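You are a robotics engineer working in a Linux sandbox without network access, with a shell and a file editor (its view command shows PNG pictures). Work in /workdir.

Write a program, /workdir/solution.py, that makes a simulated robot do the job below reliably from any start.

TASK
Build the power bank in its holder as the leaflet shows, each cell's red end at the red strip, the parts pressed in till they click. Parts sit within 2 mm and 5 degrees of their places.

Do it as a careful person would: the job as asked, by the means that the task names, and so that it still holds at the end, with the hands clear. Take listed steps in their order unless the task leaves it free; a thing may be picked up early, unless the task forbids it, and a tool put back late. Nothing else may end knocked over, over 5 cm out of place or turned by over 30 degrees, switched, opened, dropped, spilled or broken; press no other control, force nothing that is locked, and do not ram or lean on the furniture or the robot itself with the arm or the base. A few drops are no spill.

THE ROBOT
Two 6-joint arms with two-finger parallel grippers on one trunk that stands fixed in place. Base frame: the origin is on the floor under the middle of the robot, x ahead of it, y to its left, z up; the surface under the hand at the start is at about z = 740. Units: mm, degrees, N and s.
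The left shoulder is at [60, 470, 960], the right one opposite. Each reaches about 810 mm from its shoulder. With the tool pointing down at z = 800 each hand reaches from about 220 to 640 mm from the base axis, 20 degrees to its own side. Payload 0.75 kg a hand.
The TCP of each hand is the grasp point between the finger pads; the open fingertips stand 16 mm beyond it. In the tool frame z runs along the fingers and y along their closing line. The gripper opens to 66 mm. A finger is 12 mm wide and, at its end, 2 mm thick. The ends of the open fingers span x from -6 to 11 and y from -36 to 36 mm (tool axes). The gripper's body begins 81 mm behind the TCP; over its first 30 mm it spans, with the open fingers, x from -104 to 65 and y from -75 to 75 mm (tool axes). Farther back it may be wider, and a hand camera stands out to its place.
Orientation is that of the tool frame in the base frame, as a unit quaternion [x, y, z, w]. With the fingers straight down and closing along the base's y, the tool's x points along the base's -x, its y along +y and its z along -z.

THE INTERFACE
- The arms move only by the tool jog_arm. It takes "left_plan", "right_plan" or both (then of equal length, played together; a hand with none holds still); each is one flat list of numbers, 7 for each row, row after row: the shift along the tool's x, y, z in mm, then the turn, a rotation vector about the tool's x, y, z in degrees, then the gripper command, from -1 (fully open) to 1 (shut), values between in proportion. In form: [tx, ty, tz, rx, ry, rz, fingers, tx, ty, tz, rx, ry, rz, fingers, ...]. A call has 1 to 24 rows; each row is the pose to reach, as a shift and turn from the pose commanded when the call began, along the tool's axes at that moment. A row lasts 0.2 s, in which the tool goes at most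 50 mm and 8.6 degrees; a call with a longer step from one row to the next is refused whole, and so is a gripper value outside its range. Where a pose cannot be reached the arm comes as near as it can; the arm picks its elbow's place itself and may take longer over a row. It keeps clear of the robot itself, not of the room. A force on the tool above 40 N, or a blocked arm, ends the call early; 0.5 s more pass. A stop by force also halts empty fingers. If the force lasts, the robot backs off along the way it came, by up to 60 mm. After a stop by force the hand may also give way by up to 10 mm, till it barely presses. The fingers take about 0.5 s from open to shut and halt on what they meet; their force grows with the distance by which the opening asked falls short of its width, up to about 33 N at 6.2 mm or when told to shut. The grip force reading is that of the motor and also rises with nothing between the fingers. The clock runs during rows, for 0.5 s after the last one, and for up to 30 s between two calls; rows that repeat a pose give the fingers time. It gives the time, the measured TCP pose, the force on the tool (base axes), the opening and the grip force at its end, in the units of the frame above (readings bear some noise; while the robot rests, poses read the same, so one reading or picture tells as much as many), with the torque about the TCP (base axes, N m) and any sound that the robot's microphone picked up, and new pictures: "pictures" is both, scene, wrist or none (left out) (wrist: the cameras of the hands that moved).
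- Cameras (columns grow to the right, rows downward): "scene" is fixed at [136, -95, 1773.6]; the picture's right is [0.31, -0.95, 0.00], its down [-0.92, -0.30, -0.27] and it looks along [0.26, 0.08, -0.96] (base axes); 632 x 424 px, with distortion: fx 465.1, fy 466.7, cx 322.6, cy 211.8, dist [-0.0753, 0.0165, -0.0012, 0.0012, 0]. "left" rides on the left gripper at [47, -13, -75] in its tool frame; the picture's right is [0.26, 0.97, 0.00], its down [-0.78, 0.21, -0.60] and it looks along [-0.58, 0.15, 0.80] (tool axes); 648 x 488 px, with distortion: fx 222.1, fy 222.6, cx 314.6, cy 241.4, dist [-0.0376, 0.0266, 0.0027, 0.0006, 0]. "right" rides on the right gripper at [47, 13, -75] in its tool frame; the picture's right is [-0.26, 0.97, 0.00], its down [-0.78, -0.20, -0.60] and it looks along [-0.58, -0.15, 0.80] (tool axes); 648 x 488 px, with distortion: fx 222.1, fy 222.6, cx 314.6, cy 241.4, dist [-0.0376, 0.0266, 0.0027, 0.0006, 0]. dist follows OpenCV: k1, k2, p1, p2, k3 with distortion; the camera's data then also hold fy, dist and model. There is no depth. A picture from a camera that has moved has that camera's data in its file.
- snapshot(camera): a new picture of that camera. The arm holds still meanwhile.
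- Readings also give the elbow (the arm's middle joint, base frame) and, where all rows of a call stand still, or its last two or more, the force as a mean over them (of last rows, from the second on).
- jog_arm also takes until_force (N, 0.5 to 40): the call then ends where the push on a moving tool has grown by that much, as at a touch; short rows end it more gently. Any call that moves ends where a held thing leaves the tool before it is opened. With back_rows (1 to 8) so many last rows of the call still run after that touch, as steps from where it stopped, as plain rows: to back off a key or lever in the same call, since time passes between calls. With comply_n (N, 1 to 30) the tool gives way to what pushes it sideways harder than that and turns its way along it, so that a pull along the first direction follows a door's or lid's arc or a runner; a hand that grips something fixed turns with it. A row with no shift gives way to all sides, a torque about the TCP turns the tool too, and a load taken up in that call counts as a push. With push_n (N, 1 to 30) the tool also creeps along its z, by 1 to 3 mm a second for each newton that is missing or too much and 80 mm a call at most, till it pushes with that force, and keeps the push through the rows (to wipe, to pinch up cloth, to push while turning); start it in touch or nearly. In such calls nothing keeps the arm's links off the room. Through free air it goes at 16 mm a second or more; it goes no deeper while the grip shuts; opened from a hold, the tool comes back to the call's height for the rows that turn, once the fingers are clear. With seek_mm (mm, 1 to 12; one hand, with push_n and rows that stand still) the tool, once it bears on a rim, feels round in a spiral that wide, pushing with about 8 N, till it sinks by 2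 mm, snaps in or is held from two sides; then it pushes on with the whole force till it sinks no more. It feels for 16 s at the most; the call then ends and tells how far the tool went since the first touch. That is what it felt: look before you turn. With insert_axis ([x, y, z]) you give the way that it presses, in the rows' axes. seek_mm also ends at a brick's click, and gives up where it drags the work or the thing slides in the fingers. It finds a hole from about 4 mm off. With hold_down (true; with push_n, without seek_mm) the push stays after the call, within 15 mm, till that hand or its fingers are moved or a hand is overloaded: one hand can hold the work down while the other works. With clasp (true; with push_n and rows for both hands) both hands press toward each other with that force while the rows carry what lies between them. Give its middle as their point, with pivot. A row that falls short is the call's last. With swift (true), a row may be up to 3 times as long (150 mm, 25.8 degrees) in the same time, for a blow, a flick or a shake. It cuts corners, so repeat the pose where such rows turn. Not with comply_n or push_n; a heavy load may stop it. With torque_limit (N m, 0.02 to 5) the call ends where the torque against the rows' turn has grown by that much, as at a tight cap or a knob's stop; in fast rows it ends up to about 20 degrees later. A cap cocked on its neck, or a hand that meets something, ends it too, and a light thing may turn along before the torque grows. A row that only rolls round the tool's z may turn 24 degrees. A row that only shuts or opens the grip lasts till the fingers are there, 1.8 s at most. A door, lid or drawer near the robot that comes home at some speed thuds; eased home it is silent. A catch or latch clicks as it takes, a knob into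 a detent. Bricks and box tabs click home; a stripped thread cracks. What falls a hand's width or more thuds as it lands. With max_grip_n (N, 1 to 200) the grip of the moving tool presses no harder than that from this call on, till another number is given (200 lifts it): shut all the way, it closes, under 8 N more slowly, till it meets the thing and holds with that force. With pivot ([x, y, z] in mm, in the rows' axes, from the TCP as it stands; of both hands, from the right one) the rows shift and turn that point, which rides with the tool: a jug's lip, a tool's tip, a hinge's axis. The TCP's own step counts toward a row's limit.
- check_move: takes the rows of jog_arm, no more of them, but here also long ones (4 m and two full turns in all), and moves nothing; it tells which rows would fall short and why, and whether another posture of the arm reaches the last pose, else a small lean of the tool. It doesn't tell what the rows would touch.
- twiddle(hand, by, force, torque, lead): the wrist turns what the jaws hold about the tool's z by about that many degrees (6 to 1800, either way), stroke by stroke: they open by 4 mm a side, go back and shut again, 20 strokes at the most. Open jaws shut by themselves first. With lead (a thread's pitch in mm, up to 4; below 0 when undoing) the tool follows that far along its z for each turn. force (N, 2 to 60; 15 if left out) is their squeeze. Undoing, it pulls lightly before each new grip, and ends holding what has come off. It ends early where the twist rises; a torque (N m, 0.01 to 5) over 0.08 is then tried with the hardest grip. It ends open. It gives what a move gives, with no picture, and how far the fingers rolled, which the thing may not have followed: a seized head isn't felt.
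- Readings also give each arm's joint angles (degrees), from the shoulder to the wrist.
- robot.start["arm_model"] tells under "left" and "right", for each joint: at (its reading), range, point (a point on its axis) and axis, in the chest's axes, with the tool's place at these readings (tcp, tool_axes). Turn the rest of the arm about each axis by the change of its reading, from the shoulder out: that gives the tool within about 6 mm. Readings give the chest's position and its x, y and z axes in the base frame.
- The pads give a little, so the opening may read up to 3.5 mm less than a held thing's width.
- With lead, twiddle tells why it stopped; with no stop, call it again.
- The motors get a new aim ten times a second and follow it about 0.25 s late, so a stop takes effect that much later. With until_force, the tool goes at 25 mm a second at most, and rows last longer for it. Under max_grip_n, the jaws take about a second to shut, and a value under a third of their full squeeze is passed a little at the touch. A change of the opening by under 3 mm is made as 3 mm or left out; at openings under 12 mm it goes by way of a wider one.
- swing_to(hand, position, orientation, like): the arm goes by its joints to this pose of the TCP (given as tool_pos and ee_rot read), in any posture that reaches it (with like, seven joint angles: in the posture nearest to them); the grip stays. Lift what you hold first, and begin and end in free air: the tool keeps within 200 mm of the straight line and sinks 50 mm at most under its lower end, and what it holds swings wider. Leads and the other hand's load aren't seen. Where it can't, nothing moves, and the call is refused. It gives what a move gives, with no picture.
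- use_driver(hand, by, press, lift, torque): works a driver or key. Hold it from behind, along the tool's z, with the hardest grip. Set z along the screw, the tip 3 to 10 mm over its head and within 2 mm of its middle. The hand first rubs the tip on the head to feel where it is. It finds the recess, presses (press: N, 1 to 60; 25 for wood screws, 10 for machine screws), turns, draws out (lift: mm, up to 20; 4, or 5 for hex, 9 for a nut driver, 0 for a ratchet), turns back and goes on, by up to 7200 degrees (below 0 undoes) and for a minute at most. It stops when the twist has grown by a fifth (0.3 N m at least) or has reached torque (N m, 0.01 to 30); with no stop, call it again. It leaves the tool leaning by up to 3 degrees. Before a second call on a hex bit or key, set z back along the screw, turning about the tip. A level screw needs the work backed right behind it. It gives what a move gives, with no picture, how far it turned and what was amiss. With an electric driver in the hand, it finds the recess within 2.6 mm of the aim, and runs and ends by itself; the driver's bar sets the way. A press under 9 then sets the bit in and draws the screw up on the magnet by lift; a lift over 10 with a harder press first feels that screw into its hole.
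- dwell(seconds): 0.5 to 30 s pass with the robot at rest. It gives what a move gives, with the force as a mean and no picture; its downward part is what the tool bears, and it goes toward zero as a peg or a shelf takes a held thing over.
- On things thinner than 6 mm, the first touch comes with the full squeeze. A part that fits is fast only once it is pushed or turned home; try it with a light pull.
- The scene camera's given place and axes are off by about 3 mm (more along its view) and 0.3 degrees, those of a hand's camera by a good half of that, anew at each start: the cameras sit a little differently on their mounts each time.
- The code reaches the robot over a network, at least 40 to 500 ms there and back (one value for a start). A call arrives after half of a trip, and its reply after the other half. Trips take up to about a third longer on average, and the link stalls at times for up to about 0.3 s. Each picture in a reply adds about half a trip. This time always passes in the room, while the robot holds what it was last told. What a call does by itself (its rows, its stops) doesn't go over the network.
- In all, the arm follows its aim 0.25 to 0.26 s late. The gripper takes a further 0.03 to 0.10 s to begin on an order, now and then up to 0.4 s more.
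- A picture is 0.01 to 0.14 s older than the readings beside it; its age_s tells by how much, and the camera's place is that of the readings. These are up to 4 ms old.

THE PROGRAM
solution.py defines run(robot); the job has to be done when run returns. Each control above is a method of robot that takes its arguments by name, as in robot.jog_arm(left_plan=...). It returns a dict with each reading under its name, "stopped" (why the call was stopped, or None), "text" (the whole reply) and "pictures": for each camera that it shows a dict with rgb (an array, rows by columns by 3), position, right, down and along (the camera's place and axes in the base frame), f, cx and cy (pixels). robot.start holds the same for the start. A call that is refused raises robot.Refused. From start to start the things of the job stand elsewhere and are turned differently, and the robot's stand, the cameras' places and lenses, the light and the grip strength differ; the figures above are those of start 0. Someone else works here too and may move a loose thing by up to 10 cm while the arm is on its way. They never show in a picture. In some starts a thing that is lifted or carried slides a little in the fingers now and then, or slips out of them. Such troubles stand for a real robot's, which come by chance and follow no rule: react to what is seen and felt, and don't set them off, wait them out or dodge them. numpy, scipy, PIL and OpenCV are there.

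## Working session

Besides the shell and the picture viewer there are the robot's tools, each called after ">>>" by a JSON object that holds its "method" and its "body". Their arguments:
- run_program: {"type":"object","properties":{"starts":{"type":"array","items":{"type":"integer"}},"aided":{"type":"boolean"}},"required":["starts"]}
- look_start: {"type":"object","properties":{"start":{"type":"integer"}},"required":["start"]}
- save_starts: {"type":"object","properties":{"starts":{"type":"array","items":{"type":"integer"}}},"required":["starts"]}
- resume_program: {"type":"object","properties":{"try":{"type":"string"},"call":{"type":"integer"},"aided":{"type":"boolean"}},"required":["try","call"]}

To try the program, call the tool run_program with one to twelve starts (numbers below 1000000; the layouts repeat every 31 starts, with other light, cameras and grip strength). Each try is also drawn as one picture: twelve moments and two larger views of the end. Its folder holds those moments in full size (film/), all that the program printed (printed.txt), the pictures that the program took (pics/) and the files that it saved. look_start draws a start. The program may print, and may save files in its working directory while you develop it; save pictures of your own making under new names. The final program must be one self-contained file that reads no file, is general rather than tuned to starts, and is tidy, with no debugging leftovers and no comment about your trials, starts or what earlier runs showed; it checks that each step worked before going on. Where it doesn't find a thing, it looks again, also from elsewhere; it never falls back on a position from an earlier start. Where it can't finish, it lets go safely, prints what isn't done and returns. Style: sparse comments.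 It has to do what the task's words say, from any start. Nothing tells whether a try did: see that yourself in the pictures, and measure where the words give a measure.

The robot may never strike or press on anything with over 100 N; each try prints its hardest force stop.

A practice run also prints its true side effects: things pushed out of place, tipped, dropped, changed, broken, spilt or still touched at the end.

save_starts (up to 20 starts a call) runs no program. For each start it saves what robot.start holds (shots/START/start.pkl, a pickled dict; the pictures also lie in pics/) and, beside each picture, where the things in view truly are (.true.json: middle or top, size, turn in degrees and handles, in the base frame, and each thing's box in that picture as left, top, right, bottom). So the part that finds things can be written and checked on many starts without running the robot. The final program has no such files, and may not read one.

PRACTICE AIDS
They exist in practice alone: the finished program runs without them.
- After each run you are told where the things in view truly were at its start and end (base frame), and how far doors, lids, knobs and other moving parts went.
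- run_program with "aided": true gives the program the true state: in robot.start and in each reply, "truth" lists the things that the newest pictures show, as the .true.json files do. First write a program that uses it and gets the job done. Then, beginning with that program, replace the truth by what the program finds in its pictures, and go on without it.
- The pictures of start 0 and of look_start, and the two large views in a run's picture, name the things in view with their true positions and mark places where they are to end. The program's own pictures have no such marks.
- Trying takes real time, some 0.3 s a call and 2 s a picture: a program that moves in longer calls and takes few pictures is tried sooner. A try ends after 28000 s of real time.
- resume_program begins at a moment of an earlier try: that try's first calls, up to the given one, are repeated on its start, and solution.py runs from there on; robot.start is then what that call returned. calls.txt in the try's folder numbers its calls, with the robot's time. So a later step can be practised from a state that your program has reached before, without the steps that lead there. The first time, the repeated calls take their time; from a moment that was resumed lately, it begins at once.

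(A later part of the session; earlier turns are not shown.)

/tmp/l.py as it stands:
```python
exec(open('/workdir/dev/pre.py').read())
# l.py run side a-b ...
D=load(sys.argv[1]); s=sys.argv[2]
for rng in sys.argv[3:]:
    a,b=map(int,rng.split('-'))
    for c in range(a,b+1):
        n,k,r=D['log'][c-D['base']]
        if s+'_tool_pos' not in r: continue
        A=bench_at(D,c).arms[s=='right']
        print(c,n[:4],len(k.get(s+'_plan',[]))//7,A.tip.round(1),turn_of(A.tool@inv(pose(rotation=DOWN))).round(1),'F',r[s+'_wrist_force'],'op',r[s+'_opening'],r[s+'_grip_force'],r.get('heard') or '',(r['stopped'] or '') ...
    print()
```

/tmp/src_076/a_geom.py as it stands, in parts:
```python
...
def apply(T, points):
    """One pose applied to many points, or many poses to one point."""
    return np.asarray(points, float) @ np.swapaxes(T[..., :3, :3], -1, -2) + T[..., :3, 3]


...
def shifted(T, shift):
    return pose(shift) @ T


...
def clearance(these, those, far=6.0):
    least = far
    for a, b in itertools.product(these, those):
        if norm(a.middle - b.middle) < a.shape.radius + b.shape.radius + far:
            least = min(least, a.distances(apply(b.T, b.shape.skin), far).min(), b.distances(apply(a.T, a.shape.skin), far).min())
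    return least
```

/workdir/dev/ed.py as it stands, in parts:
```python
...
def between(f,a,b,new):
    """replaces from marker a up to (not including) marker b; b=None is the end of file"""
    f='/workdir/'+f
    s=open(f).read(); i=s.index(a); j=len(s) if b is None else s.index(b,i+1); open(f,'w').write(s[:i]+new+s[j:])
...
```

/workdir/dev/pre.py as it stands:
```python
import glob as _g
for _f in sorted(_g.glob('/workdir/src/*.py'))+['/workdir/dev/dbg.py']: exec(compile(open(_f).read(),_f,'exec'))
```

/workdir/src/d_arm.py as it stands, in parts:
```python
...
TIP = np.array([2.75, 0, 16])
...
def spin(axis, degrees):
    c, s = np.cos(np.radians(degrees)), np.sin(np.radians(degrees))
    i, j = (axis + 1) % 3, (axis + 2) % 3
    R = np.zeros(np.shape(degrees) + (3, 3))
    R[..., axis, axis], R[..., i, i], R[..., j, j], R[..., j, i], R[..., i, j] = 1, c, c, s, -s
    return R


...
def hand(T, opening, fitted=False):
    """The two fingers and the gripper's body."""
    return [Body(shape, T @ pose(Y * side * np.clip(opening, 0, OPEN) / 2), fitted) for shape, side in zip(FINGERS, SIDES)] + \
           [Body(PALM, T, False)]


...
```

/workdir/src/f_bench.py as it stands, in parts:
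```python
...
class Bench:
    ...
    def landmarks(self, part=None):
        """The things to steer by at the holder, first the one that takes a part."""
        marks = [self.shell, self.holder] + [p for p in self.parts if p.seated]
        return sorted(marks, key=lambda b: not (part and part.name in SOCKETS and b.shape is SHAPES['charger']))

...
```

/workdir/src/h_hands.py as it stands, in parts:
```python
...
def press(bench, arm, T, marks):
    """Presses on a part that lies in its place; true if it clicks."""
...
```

View /tmp/v.png

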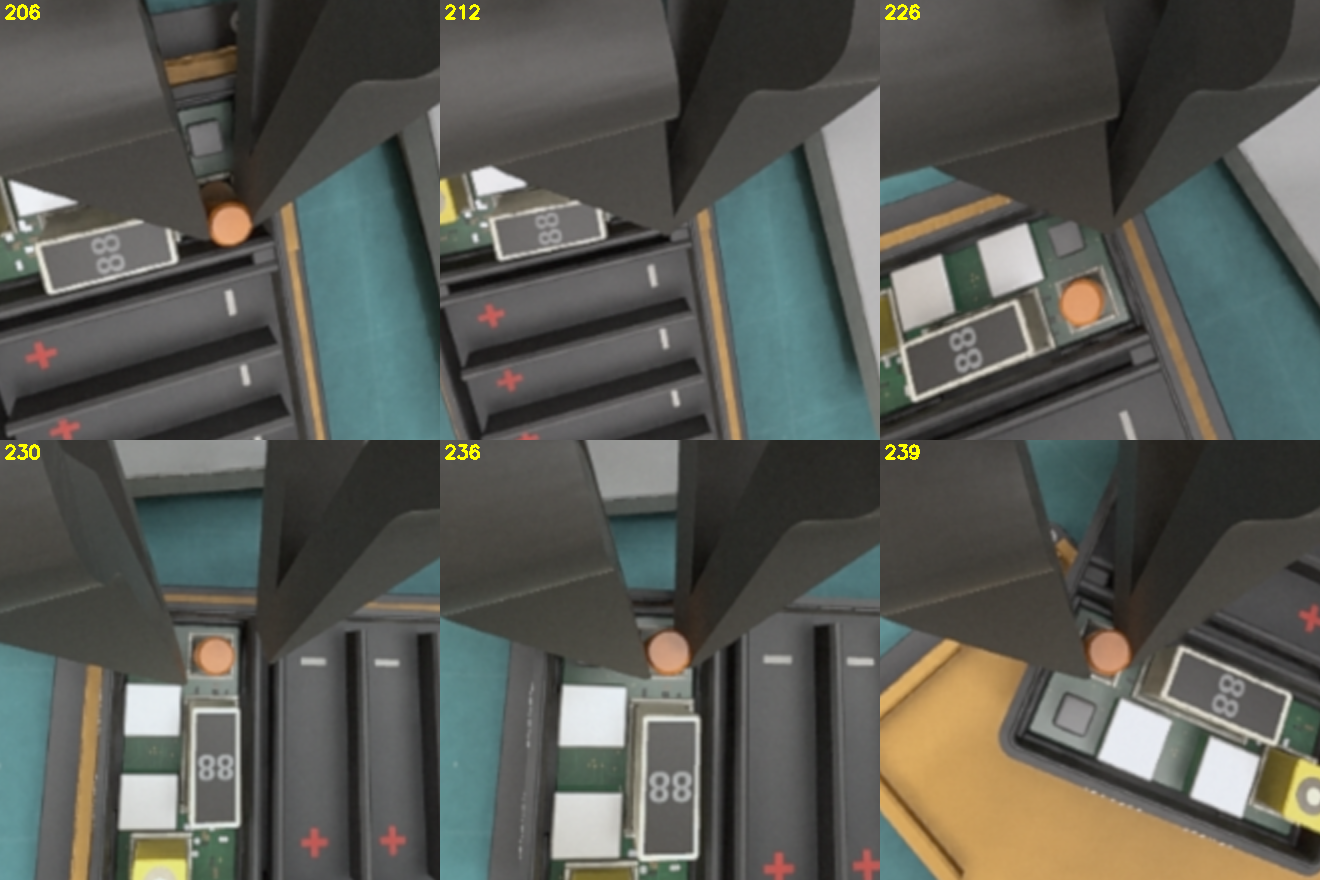

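```bash
cd /workdir && ./e <<'EOF'
sub(D,"self.robot, self.start, self.clicks, self.mark = robot, robot.start, 0, 0","self.robot, self.start, self.clicks, self.clicked = robot, robot.start, 0, False")
between(D,"        self.clicks += heard.count","def spin(","""        clicks = heard.count('snap') + heard.count('click')
        self.clicks, self.clicked = self.clicks + clicks - heard.count('pop'), self.clicked or clicks > 0
        return reply

    def listen(self):
        self.clicked = False


""")
sub(H,'''    arm.grip = grip
    clicked = any(press(bench, arm, shifted(T, point - apply(T, TIP)), bench.landmarks(part)) for point in points)
''','''    arm.grip, lowest_corner = grip, apply(T, TIP) - T[:3, 0] * (4, 4, 0) * np.sign(T[2, 0]) * part.kind.small
    clicked = any(press(bench, arm, shifted(T, point - lowest_corner), bench.landmarks(part)) for point in points)
''')
sub(G,'''            extra = np.inf if drop is None else drop / (4 if self.part.name == 'cell' else 1)
''','''            extra = np.inf if drop is None else drop / (4 if self.part.name == 'cell' else 1)
            extra += (3 - clearance(hand(T, self.widths[g] + 5)[:2], around, 3)) ** 2 / 2 * self.part.kind.small
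''')
EOF
f() { awk -v a=$2 -v b=$3 '$1>=a && $1<=b' runs/079_start$1/trace.txt | cut -c1-170 | grep -v "STOCK\|look\|picked\|bearing"; echo; }; f 125 35 48; python /tmp/l.py 079_start125 right 37-46; f 149 35 121; f 129 86 237
```

```text
37 EXAMINE charger True [ 522.3 -326.8  759.5] z[ 0.   -0.01  1.  ] h-7 true [ 518 -333  759] t0 y-97 755-763
37 PLAN charger pick:r/24@11 seat:r/24@11
40  refit [ 1.5 -0.6  1. ] [ 1. -1. -0.] sc 0.76 sh 0.64 [ 523.8 -327.5  760.5] z[-0.02 -0.03  1.  ] h-7 true [ 518 -333  759] t0 y-97 755-763
41  refit [-0.5 -0.2 -0.7] [0. 0. 0.] sc 0.82 sh 0.71 [ 523.3 -327.7  759.9] z[-0.02 -0.03  1.  ] h-7 true [ 518 -333  759] t0 y-97 755-763
45 SETBACK in check_grip the charger is not in the fingers as it should be

37 jog_ 15 [ 502.8 -321.1  785.8] [  27.4   -7.  -175.6] F [1.9, 0.3, 2.6] op 65.9 0.0  
38 jog_ 24 [ 520.7 -347.   803.1] [ -3.3 -10.4  65.8] F [-9.3, -3.6, 0.9] op 35.9 0.1  
39 jog_ 24 [ 539.1 -354.   807. ] [ 16.8   1.5 -41.2] F [-10.0, -1.5, 1.2] op 35.9 0.0  
40 jog_ 12 [ 553.3 -357.6  804.8] [ 20.6  18.9 -94.7] F [-10.6, 0.1, 2.0] op 35.9 0.1  
41 jog_ 11 [ 534.5 -335.4  781.9] [ 22.6  18.4 -94.7] F [11.0, 1.3, -4.3] op 19.0 0.1  
42 jog_ 6 [ 532.6 -336.7  767.7] [ 22.6  18.4 -94.9] F [1.4, 0.6, 4.0] op 19.0 0.1  
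43 jog_ 5 [ 532.3 -337.1  762.6] [ 22.9  18.8 -94.8] F [-8.4, -0.5, 3.9] op 19.0 0.0  
44 jog_ 2 [ 535.2 -336.4  765. ] [ 23.1  18.7 -94.6] F [-10.1, -0.6, 2.6] op 19.0 0.0  
45 jog_ 3 [ 535.6 -336.6  765. ] [ 23.2  18.7 -94.6] F [-4.7, 0.1, 1.8] op 0.0 26.1  
46 jog_ 3 [ 535.8 -337.1  765. ] [ 23.2  18.6 -94.6] F [-6.8, -1.4, 2.7] op 26.0 0.1  

37 EXAMINE charger True [ 554.1 -176.7  755.8] z[ 0.01 -0.    1.  ] h-5 true [ 555 -180  759] t0 y-96 755-763
37 PLAN charger pick:r/16@11 rest:r/16@11 pick:l/32@11 seat:l/32@11
40  refit [ 0.4 -1.8 -0.8] [ 1. -1.  0.] sc 0.82 sh 0.81 [ 554.5 -178.5  755. ] z[-0.01 -0.02  1.  ] h-5 true [ 555 -180  759] t0 y-96 755-763
41  refit [-0.3  0.3  0.1] [ 0.  0. -0.] sc 0.92 sh 0.83 [ 554.3 -178.2  755.1] z[-0.01 -0.03  1.  ] h-5 true [ 555 -180  759] t0 y-96 755-763
46  hold d [-0.1 -0.2 -0.3] [ 0.  -0.7 -0.1] sh 0.80 op 11.8 true [ 553 -181  792] t0 y-96 788-795
46 PLAN charger rest:r/17@11 pick:l/32@11 seat:l/32@11
53 PLAN charger pick:l/32@11 seat:l/32@11
56  refit [ 1.1  1.1 -0.9] [-1. -1. -0.] sc 0.87 sh 0.74 [359.8  54.  775.8] z[-0.01  0.01  1.  ] h-69 true [363  52 777] t0 y-160 773-781
57  refit [-0.2  0.  -0.1] [0. 0. 0.] sc 0.91 sh 0.75 [359.6  54.  775.7] z[-0.01  0.01  1.  ] h-69 true [363  52 777] t0 y-160 773-781
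67  hold d [-0.3  0.   0.7] [0.1 0.1 0.2] sh 0.70 op 11.8 true [363  52 810] t0 y-160 806-814
67 PLAN charger seat:l/32@11
68  hold d [ 0.1 -0.1 -0.3] [-0.  -1.3  0.1] sh 0.73 op 11.8 true [537  45 789] t0 y-90 786-793
76  load False 1 [ 0.1 -0.  -0.1] [-11.8, 6.3, 7.7] 
77  touch [-0.3 -0.2  0.6] ends [-0.3  0.1  0.7] [-0.3 -0.5  0.5] true [534  44 764] t2 y-90 759-769
93  load False 5 [ 0.2 -0.9 -0.5] [11.7, -8.2, 31.6] 
106  load False 5 [ 0.7 -0.4 -0.6] [6.4, -5.6, 32.6] 
119  load True 5 [ 0.1  0.7 -3.8] [10.8, -7.6, 30.1] 
121  pressed home charger True
121 DONE charger

86  pressed home charger True
86 DONE charger
93 EXAMINE torch True [564.2 -57.5 745. ] z[0.91 0.42 0.  ] h-31 true [570 -54 745] t90 y115 740-750
93 PLAN torch pick:r/24@-1 rest:r/24@-1 pick:l/48@1 seat:l/42@1
97  refit [-0.5  1.8 -1.4] [ 0.  0. -1.] sc 0.97 sh 0.77 [563.7 -55.7 743.6] z[0.91 0.4  0.  ] h45 true [570 -54 745] t90 y115 740-750
98  refit [-0.1 -0.1 -0.3] [-0.  0.  1.] sc 1.12 sh 0.89 [563.6 -55.8 743.3] z[ 0.91  0.41 -0.  ] h-178 true [570 -54 745] t90 y115 740-750
107  hold d [-0.4 -0.  -0.2] [-0.  0.  0.] sh 0.86 op 10.8 true [572 -54 780] t90 y114 775-785
107 PLAN torch None
113 SET DOWN
121 EXAMINE torch True [378.    4.7 745. ] z[0.08 1.   0.  ] h36 true [386   7 745] t90 y175 740-750
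121 PLAN torch pick:l/36@-1 seat:l/54@-1
124  refit [ 0.8 -0.1 -3.5] [-0.  0. -0.] sc 0.97 sh 0.64 [378.8   4.6 741.5] z[0.09 1.   0.  ] h34 true [386   7 745] t90 y175 740-750
125  refit [ 0.2  0.  -0.1] [-0. -0. -0.] sc 1.01 sh 0.73 [379.    4.6 741.5] z[ 0.09  1.   -0.  ] h-41 true [386   7 745] t90 y175 740-750
129  hold d [-0.3  0.1 -0.2] [ 0. -0. -0.] sh 0.69 op 10.8 true [384   7 777] t90 y175 772-782
129 PLAN torch seat:l/54@-1
131  hold d [-0.3 -0.  -0.1] [0. 0. 0.] sh 0.46 op 10.8 true [508  -7 792] t1 y90 784-799
139  load False 1 [ 0.2 -0.2 -0. ] [-1.4, 1.6, 9.1] 
140  touch [ 0.  -0.1  2. ] ends [ 0.  -0.   1.9] [ 0.  -0.1  2. ] true [508 -11 770] t1 y90 763-777
147  load False 6 [ 15.  -16.6  70.4] [1.8, -0.8, -5.9] 
159  load False 1 [ 0.1 -0.1  0. ] [1.2, -4.6, 7.0] 
160  touch [ 1.2 -2.3  3.2] ends [ 1.2 -2.3  3.2] [ 1.2 -2.3  3.3] true [508 -13 773] t8 y91 765-780
171  load False 1 [ 0.1 -0.2  0. ] [-7.3, 12.2, 11.6] 
172  touch [ 0.9 -0.6  3.2] ends [ 0.9 -0.7  3.2] [ 0.9 -0.6  3.2] true [508 -11 773] t8 y91 765-780
178  load False 5 [ 2.  -0.2 -3. ] [1.3, -1.7, 34.5] 
188  load False 1 [ 0.4 -0.1 -0.7] [0.3, -0.1, 6.6] 
189  touch [-0.2 -1.   0.8] ends [-0.2 -1.   0.8] [-0.2 -1.   0.8] true [506 -11 772] t22 y90 764-780
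195  load False 5 [0.3 0.1 0. ] [0.9, -3.9, 37.1] 
196 SETBACK in seat the torch does not go in
199 PLAN torch rest:l/54@-1 pick:r/24@0 seat:r/24@0
204 SET DOWN
208 EXAMINE torch True [ 300.6 -174.4  747. ] z[0. 0. 1.] h87 true [ 308 -171  747] t0 y-2 740-754
208 PLAN torch pick:r/24@0 seat:r/24@0
210  refit [ 0.6  0.7 -3.4] [-0.  0.  0.] sc 1.08 sh 0.89 [ 301.2 -173.7  743.6] z[0. 0. 1.] h-92 true [ 308 -171  747] t0 y-2 740-754
211  refit [ 0.1 -0.1 -0.1] [-0. -0.  0.] sc 1.25 sh 0.92 [ 301.4 -173.8  743.5] z[-0.  0.  1.] h-92 true [ 308 -171  747] t0 y-2 740-754
215  hold d [ 0.4 -0.3  0.2] [ 0.  0. -0.] sh 0.93 op 8.9 true [ 307 -172  779] t0 y-2 772-786
215 PLAN torch seat:r/24@-0
216  hold d [-0.  -0.1 -0. ] [ 0. -0. -0.] sh 0.90 op 8.9 true [510  -7 797] t0 y-90 790-805
227  load False 1 [-0.4 -0.8 -3.2] [6.5, 5.1, 3.9] 
228  touch [-0.4 -0.2  0. ] ends [-0.4 -0.2  0. ] [-0.4 -0.2 -0. ] true [511 -11 768] t1 y-90 761-775
231  load True 2 [ 0.8  1.  -1.3] [-0.5, -0.5, 15.0] 
234 WEDGED 3 12.0
237 DONE torch
```

```bash
cd /workdir && ls && wc -l src/*.py && cat src/h_hands.py
```

```text
dev
e
mk
pics
runs
shots
solution.py
src
start0
v
   185 src/a_geom.py
    99 src/b_models.py
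   322 src/c_vision.py
   229 src/d_arm.py
   252 src/e_parts.py
   358 src/f_bench.py
   143 src/g_plan.py
   423 src/h_hands.py
    95 src/hh_awkward.py
   139 src/i_lid.py
   161 src/j_job.py
  2406 total


# ---------------------------------------------------------------- taking and leaving parts

FORCES = (10, 18, 25, 31, 37)
DITHERS = np.array([(0, 0, 0), (0, 0, 0), (0.7, 0, 0), (-0.7, 0, 0), (0, 0.7, 0), (0, -0.7, 0)])
PRESSED_FROM_ABOVE = {'cell': (8, [(x, 0, 8.1) for x in (0, -12, 12)]), 'charger': (0, [(0, y, -0.35) for y in (3, 6, 1)])}


def hover(arm, T, height):
    """Joint angles above a pose, drawn in toward the shoulder where the arm would be too straight."""
    inward = unit((arm.shoulder - T[:3, 3]) * (1, 1, 0))
    q = arm.joints_for(np.array([shifted(T, Z * height + inward * d) for d in range(0, 60, 3)]))
    return q[(strain(q) + np.arange(len(q)) * 0.5).argmin()]


def glide(arm, T, pictures='none', step=5, free=True):
    return move({arm: arm.line(T, step)}, pictures, free)


def rise(arm, height, pictures='none'):
    """Straight up out of the work, then on to a height."""
    path = np.vstack([arm.line(shifted(arm.tool, Z * min(height, 18)), 5), hover(arm, arm.tool, height)])
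    return move({arm: path}, pictures, free=False)


def settle_at(arm, T, within=0.6, tries=3):
    for _ in range(tries):
        if norm(arm.tip - apply(T, TIP)) > within:
            move({arm: arm.joints_for(T)})


def descend(arm, T, up):
    """Comes down onto a pose, and anew from a little above it where the sticky joints leave the tips off it."""
    for attempt in range(3):
        if attempt:
            glide(arm, shifted(T, up * 3.5), step=3)
        glide(arm, T, step=3)
        miss = arm.tip - apply(T, TIP)
        if -2 < miss @ up < 0.7 and norm(np.cross(miss, up)) < 1.3:
            return
    if miss @ up > 1:
        glide(arm, shifted(T, -up), step=3, free=False)


def squeeze(arm, grip, pictures='none'):
    arm.grip = grip
    return send({arm: [arm.aim] * 3}, pictures)


def ease(arm, part):
    """Takes the push off the fingers at the charger, where one would sink in beside the torch's socket and stick."""
    if part.name == 'charger':
        send({arm: [arm.aim + arm.give(arm.q, 2.5 * Z)] * 2})


def let_go(arm, room=8):
    """Opens the fingers; where they would wedge between the neighbours and take those along, less widely."""
    part = arm.held
    part.T, arm.held = arm.tool @ arm.hold, None
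    for _ in range(3):
        squeeze(arm, arm.width + room)
        if arm.opening > min(arm.grip, OPEN) - 1:
            return
        room = max(arm.opening - arm.width - 1, 2)
        squeeze(arm, 0)
        if part.name == 'cell' and room == 2:
            glide(arm, shifted(arm.tool, Z * 3), step=2, free=False)
    squeeze(arm, arm.width + 2)


def in_hand(bench, arm, loose):
    """How a held part may shift. Its own hand sees a thin one only edge-on, and cannot tell a small one's distance or turn."""
    axes, kind = arm.tool[:3, :3].T, arm.held.kind
    if kind.small and loose < 3:
        across = unit(np.cross(axes[1], arm.tip - arm.camera_at(arm.q)[:3, 3]))
        return freedom([arm.held], arm.tip, [1.5 * loose * across, 0.2 * axes[1]], 0)
    loose = 0.05 if kind.thin and arm.width < 5 and not bench.witness else loose
    return freedom([arm.held], arm.tip, axes * [[1.5 * loose], [0.2], [1.5 * loose]], axes * [[0.7], [3 * loose], [0.7]])


def gripped(arm):
    return max(arm.width - 4, 0.35) < arm.opening < arm.width + (-0.1 if arm.held.kind.small else 2.5)


def check_grip(arm):
    if not gripped(arm):
        raise Setback(f'the {arm.held.name} is not in the fingers as it should be')


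def views_for(bench, arm):
    """The hand's view and that of the other hand if it watches, with the freedom of the latter."""
    views = [bench.view(a) for a in (arm, bench.witness) if a]
    return views, [freedom([v], arm.tip, 0.4, 0.15) for v in views[1:]]


def find_hold(bench, arm, loose=1.0):
    """Fits the held part in the pictures."""
    check_grip(arm)
    (views, freedoms), part = views_for(bench, arm), arm.held
    if bench.witness:  # a plate's ends are too short to count in a general fit
        Fit([(views[1], bench.scene([part]))], [in_hand(bench, arm, 1), freedom([part], part.middle, [12 * part.T[:3, 0]], 0)], (20, 5, 36, 10))
        arm.hold = inv(arm.tool) @ part.T
    for size, reaches in ((loose, (10 * len(views), 5, 3)), (3, (30, 10, 5, 3))):
        bodies = bench.scene([part])
        Fit([(view, bodies) for view in views], [in_hand(bench, arm, size)] + freedoms, reaches)
        if share(part) > 0.35:
            arm.hold = inv(arm.tool) @ part.T
            return
    raise Setback(f'the {part.name} is not seen in the fingers')


def take_bearing(bench, arm, marks, size=1.0):
    """Fits the given things and the held part in the pictures, and corrects the arm's pose by them."""
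    (views, freedoms), held = views_for(bench, arm), [arm.held] if arm.held else []
    view, camera, places, bodies = views[0], views[0].T, [b.T for b in marks], bench.scene(marks + held)
    freedoms += [freedom([view] + view.fingers + held, arm.tip, size, size / 3)] + [in_hand(bench, arm, 0.4) for _ in held]
    freedoms += [freedom([b], b.middle, 0.5 if b is bench.holder else 0.25, (0, 0, 0.3)) for b in marks[1:]]
    Fit([(v, bodies) for v in views], freedoms, (20, 8, 3) if size > 2 else (9, 5, 3))
    for body, T in zip(marks, places):
        body.T = T
    if sum(b.support for b in marks) < max(100, 0.25 * sum(b.seen for b in marks)):
        return False
    if held and share(arm.held) > 0.3:
        arm.hold = inv(view.T @ inv(camera) @ arm.tool) @ arm.held.T
    arm.local = view.T @ inv(camera) @ arm.local
    return True


def post_witness(bench, arm, place, marks):
    """Sends the other hand to watch a long part from the side as it goes in."""
    other, target = bench.other(arm), place[:3, 3] + Z * 15
    away = unit((target - other.shoulder) * (1, 1, 0))
    across = unit(np.cross(place[:3, 0], Z))
    busy = bench.loaded(arm, arm.tool) + bench.loaded(arm, place @ inv(arm.hold))
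    _, q = bench.viewpoint(other, target, 200, across * np.sign(across @ away) + 0.4 * away - Z * 1.1, busy)
    if q is not None:
        bench.travel(other, q, 'wrist')
        if take_bearing(bench, other, marks, 3):
            bench.witness = other


def reach(bench, part, step, opening, up=Z, depth=0):
    """Steers the fingers to their place at a part by sight, and gives the pose that they were to take."""
    arm, others, views = step.arm, bench.things(part), []
    goal = leaned(part.T @ step.grip, step.lean)
    aside = goal[:3, :2] @ (-22, -24 * arm.sign) * (1, 1, 0)
    arm.grip = min(step.width + 24, OPEN)
    bench.travel(arm, hover(arm, shifted(goal, aside), 42), 'wrist')
    for size, height in ((4, 18), (1.5, 5)):
        views.append(bench.view(arm))
        views[-1].cover(others)
        refine(part, views, others, size, (20, 8, 3) if size > 2 else (10, 5, 3), True)
        goal = leaned(part.T @ step.grip, step.lean)
        if max(part.score, share(part) * part.kind.thin) < 0.4 or not np.isfinite(strain(arm.joints_for(goal))):
            raise Setback(f'the {part.name} is not where it was')
        arm.grip = opening
        glide(arm, shifted(goal, up * height), 'wrist' if size > 2 else 'none')
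    settle_at(arm, shifted(goal, up * height), 1.2, 1)
    descend(arm, shifted(goal, -Z * depth), up)
    return goal


def grasp(bench, part, step, giver=None):
    arm = step.arm
    part.T = part.kind.likes(giver.tool @ giver.hold if giver else part.T, step.T)
    up, depth = (-(part.T @ step.grip)[:3, 2], 1) if giver else (Z, 2 * part.prone)
    goal = reach(bench, part, step, step.width + part.kind.room, up, depth)
    off = inv(arm.tool) @ goal
    off = shifted(turned(np.eye(4), Y * turn_of(off), TIP), (apply(off, TIP) - TIP) * (1, 0, 1))
    ease(arm, part)
    arm.held, arm.hold, arm.width = part, off @ inv(step.grip), step.width
    squeeze(arm, 0)


def lift(bench, arm, pictures='none'):
    """Raises the held part, after sliding it out where it lies under the lid's rim."""
    def room(shift, bodies):
        return clearance(bench.loaded(arm, shifted(arm.tool, shift))[::-1], bodies, 3)
    lid, around = [bench.named('lid')], bench.obstacles()
    if room(12 * Z, lid) < 1.5:
        shifts = (turn(Z * yaw) @ X * far + Z for far in range(6, 70, 6) for yaw in range(0, 360, 30))
        free = (s for s in shifts if room(s + 12 * Z, lid) > 2.9 and min(room(s * (u, u, 1), around) for u in (0.5, 1)) > min(room(Z, around), 0) - 1)
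        glide(arm, shifted(arm.tool, next(free, Z)), step=3, free=False)
    rise(arm, 35, pictures)


def pick(bench, part, step, giver=None):
    arm = step.arm
    grasp(bench, part, step, giver)
    if part.name == 'torch' and step.width < 13 and (arm.opening > 9.9) != (step.width > 11):  # its sides differ too little for the camera
        arm.hold, arm.width = arm.hold @ flat(0, 0, 0, 90), 22 - step.width
    check_grip(arm)
    if giver:
        let_go(giver, 14)
        glide(giver, giver.tool @ pose(-Z * 45), step=10, free=False)
        bench.park(giver)
        rise(arm, 5, 'wrist')
    else:
        lift(bench, arm, 'wrist')
    find_hold(bench, arm)


def hand_over(bench, part, step):
    bench.travel(step.arm, step.T @ inv(step.arm.hold))
    check_grip(step.arm)
    pick(bench, part, step.taker, step.arm)


def rest(bench, part, step):
    """Puts the held part down on the lid, to take it anew."""
    arm = step.arm
    bench.travel(arm, hover(arm, step.T @ inv(arm.hold), 15), 'wrist')
    check_grip(arm)
    if not take_bearing(bench, arm, [bench.named('lid')], 3):
        bench.parts.remove(bench.named('lid'))
        raise Setback('the lid is not where it was')
    glide(arm, shifted(step.T, Z * 4) @ inv(arm.hold))
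    glide(arm, shifted(step.T, -Z * 0.8) @ inv(arm.hold), step=2, free=False)
    let_go(arm, 10)
    part.T = resting(part.shape, part.T, apply(step.T, part.shape.points)[:, 2].min())
    rise(arm, 35)


def load(arm, forces):
    """Bears down with the tips, which are in touch, by steps of force till something clicks; then eases off again."""
    start, tip, lead, low = arm.aim, arm.tip, arm.give(arm.q, -Z), 0
    with contextlib.suppress(Setback):
        for force in forces:
            if not arm.link.clicked:
                send({arm: start + np.outer(np.linspace(low, force, 4)[1:], lead)})
                low = force
        if low:
            send({arm: start + np.outer((low / 2, 0), lead)})
    if arm.tip[2] > tip[2] + 10:
        arm.steady()


def stances(bench, arm, tip, step=3):
    """The tool's poses with its tips at a point and its jaws about level, and their costs."""
    R = turn(Z * heading(tip - arm.shoulder)) @ attitudes(step)
    R = R[np.abs(R[..., 2, 1]) < 0.3]
    T = pose(tip - R @ TIP, R)
    cost = bench.strain(arm, T) + (T[:, 2, 1] / 0.2) ** 2
    ok = (cost < 40) & ((T[:, 2, :3] @ PALM.points.T).min(1) + T[:, 2, 3] > TABLE + 6)
    return T[ok], cost[ok]


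def pressing(bench, points):
    """The arm that reaches some points best with shut fingers, and its pose at the first of them."""
    def cost(option):
        arm, T = option
        return max(strain(arm.joints_for(shifted(T, p - points[0]))) for p in points) + \
            (angle_between(T[:3, 2], -Z) / 20) ** 2 + 0.5 * (arm.q[1] < 0)
    arm, T = min(((arm, pointed(arm, points[0], tilt)) for arm in bench.arms for tilt in range(0, 52, 4)), key=cost)
    arm.grip = 0
    return arm, T


def touch(bench, arm, T, marks):
    """Sets the fingers' ends on the surface at the tips of a pose."""
    T = shifted(T, Z * (5 * abs(T[2, 0]) + 2 * abs(T[2, 1])))
    if gap(arm.tool, T)[0] > 35:
        bench.park(bench.other(arm))
        bench.travel(arm, shifted(T, Z * 10), 'wrist')
    else:
        glide(arm, shifted(T, Z * 8), 'wrist')
    if arm.opening > arm.grip + 3:
        arm.grip = arm.opening + 4
        raise Setback('something is between the fingers')
    if not take_bearing(bench, arm, marks, 2.5):
        raise Setback('the work is not seen')
    glide(arm, shifted(T, Z * 4), step=2)
    settle_at(arm, shifted(T, Z * 4), 0.8)
    glide(arm, shifted(T, -Z * 2), step=2, free=False)
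    return T


def press(bench, arm, T, marks):
    """Presses on a part that lies in its place; true if it clicks."""
    bench.link.listen()
    touch(bench, arm, T, marks)
    load(arm, FORCES)
    rise(arm, 20)
    return bench.link.clicked


def press_home(bench, part, place, arm=None, tries=3):
    """Presses a part down into its place, with the arm that stands over it or else the best one; true if it clicks."""
    grip, points = PRESSED_FROM_ABOVE.get(part.name, (0, [Z * part.shape.middle[2]]))
    points = apply(place, part.shape.middle) + np.array(points[:tries])
    if arm:
        T = arm.tool
    else:
        options = [(cost + (angle_between(T[:3, 2], -Z) / 20) ** 2 - 100 * abs(T[1, 1]), arm, T)
                   for arm in bench.arms for T, cost in zip(*stances(bench, arm, points[0]))]
        _, arm, T = min(options, key=lambda option: option[0])
    arm.grip, lowest_corner = grip, apply(T, TIP) - T[:3, 0] * (4, 4, 0) * np.sign(T[2, 0]) * part.kind.small
    clicked = any(press(bench, arm, shifted(T, point - lowest_corner), bench.landmarks(part)) for point in points)
    rise(arm, 30)
    return clicked


def line_up(bench, arm, marks, T):
    """Brings the held part to a pose by what the camera shows."""
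    for _ in range(2):
        check_grip(arm)
        take_bearing(bench, arm, marks)
        goal = T @ inv(arm.hold)
        if norm((arm.tip - apply(goal, TIP)) * (1, 1, 0.3)) < 0.8 and gap(arm.tool, goal)[1] < 1:
            return
        glide(arm, goal, step=3)
        settle_at(arm, goal, 0.7, 2)


def offset_in_touch(bench, arm, marks, place):
    """How far the held part's middle and its ends are from their places; since it touches, it cannot be lower than those."""
    check_grip(arm)
    take_bearing(bench, arm, marks)
    T, shape = arm.tool @ arm.hold, arm.held.shape
    ray = apply(T, shape.middle) - arm.camera_at(arm.q)[:3, 3]
    T = shifted(T, ray / ray[2] * np.clip(place[2, 3] - T[2, 3], 0, 4))
    arm.hold = inv(arm.tool) @ T
    points = np.outer((0, -1, 1), X * shape.high[0])
    return apply(T, points) - apply(place, points)


def way_in(part, place, drop, outward):
    """The legs by which a part goes into its place from just above it: each a row of poses and a force to bear with."""
    entry = part.kind.entry
    if part.name == 'cell':  # the red end first, and against its strip
        stops = (-3.5, 8, entry + 8), (-3.5, 8, entry + 0.5), (2, 8, entry + 0.5), (2, 4, entry - 5), (0, 2, drop)
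        return [([shifted(nosed(place, angle), (x, 0, z)) for x, angle, z in stops], 0 * Z)]
    if 'strip' in part.name:  # down on the ribs, and along them to the wall
        legs = ([(-1.2, entry + 2.5), (-1.2, entry - 1)], 0, 0), ([(-0.5, entry - 1.5)], 0.5, 1.5), ([(0.5, entry - 2)], 2, 1.5), ([(0.3, drop)], 1, 1.5)
        return [([shifted(place, (outward * x, 0.7, z)) for x, z in stops], outward * X * aside - Z * down) for stops, aside, down in legs]
    return [([shifted(place, Z * z) for z in [entry + 2.5, entry - 3] + [drop - 1] * part.kind.thin], 0 * Z)]


def follow(arm, legs, shift):
    """Takes the held part slowly along legs."""
    for poses, arm.push in legs:
        tools = [arm.tool] + [shifted(T, shift) @ inv(arm.hold) for T in poses]
        move({arm: np.vstack([arm.line(B, 2, A) for A, B in zip(tools, tools[1:])])}, free=False)
    arm.push = np.zeros(3)


def lower(bench, arm, marks, place, drop):
    """Lowers the held part into its place, and presses a small one home; false if that does not work."""
    part, kind, pressed = arm.held, arm.held.kind, 0
    legs = way_in(part, place, drop, np.sign(place[0, 3] - bench.shell.T[0, 3]))
    above = legs[0][0].pop(0)
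    for attempt, dither in enumerate(DITHERS):
        if kind.thin and attempt:
            find_hold(bench, arm)
        if kind.thin or not attempt:
            glide(arm, shifted(above, Z * 5) @ inv(arm.hold), 'wrist')
        line_up(bench, arm, marks, shifted(above, dither))
        follow(arm, legs, dither)
        load(arm, [4] * (part.name != 'cell'))
        off = offset_in_touch(bench, arm, marks, place)
        if bench.link.clicked or norm(off[0, :2]) < 2 + kind.thin / 2 and off[0, 2] < drop + 3.5 + kind.thin and \
                off[:, 2].max() < (kind.entry - 1.2 if kind.thin else max(drop + 5, kind.entry - 4)):
            load(arm, FORCES if kind.small else FORCES[:kind.thin])
            pressed += 1
            if bench.link.clicked or not kind.small:
                return True
        glide(arm, shifted(arm.tool, Z * (kind.entry + 4 + 10 * kind.thin - off[:, 2].min())), 'wrist', 3, False)
        if pressed == 3:
            break
    if part.name == 'button' and pressed == 3:  # its ends look alike, but only one of them fits
        arm.hold, part.symmetries = arm.hold @ (kind.symmetries[1] if (arm.tool @ arm.hold)[2, 2] > 0 else UPRIGHT), kind.symmetries[::2]
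    else:
        part.failures += 1 + kind.small
    return False


def seat(bench, part, step):
    arm, kind, marks, hold = step.arm, part.kind, bench.landmarks(part), step.arm.hold
    bench.travel(arm, hover(arm, step.T @ inv(hold), kind.entry + 22), 'wrist')
    find_hold(bench, arm)
    if not take_bearing(bench, arm, marks, 3):
        raise Setback('the shell is not seen')
    if kind.thin:
        post_witness(bench, arm, step.T, marks)
        find_hold(bench, arm)
    place = nosed(kind.likes(step.T, step.T @ inv(hold) @ arm.hold), -kind.nose / 2)
    drop = drop_for(bench, part, place @ inv(arm.hold), arm.width, 3) if kind.entry > 5 else 0
    if drop is None or not np.isfinite(strain(arm.joints_for(place @ inv(arm.hold)))) or gap(hold, arm.hold)[1] > 12:
        raise Setback(f'the {part.name} has shifted in the fingers')
    bench.link.listen()
    if not lower(bench, arm, marks, place, drop):
        raise Setback(f'the {part.name} does not go in')
    ease(arm, part)
    let_go(arm, 8 if kind.thin else 4)
    rise(arm, 20)
    arm.steady()
    if kind.thin or bench.link.clicked:
        rise(arm, 30)
    elif not press_home(bench, part, place, arm):
        raise Setback(f'the {part.name} does not click')
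    part.T = place
    if kind.thin and not in_place(bench, part):
        raise Setback(f'the {part.name} is not in its place')
    part.seated = True


def overhang(part, place):
    """How far the two ends of a long part are from their places."""
    ends = np.outer(SIDES, np.eye(3)[part.shape.high.argmax()] * (part.shape.high.max() - 2)) + 12 * Z * part.kind.thin
    return apply(inv(place) @ part.T, ends) - ends


def in_place(bench, part):
    """Tells by a look whether a part stands where it has been put."""
    place, across = part.T, part.T[:3, 1] * part.kind.thin
    view = bench.look(part.middle, 130, across * np.sign(across @ (part.middle - bench.shell.middle)) - 1.2 * Z)
    Fit([(view, bench.scene(bench.landmarks() + [part]))],
        [freedom([view], part.middle, 3, 1), freedom([part], part.middle, 1.5, 1.5)], (20, 8, 3))
    view.cover(bench.things(part))
    shows = share(part) > 0.4 and (part.kind.thin or part.kind.marks.agreement(part.T[None], [view])[0][0] > 0.2)
    off, part.T = overhang(part, place), place
    return shows and norm(off).max() < 2.5 + 2 * (not part.kind.thin)
```

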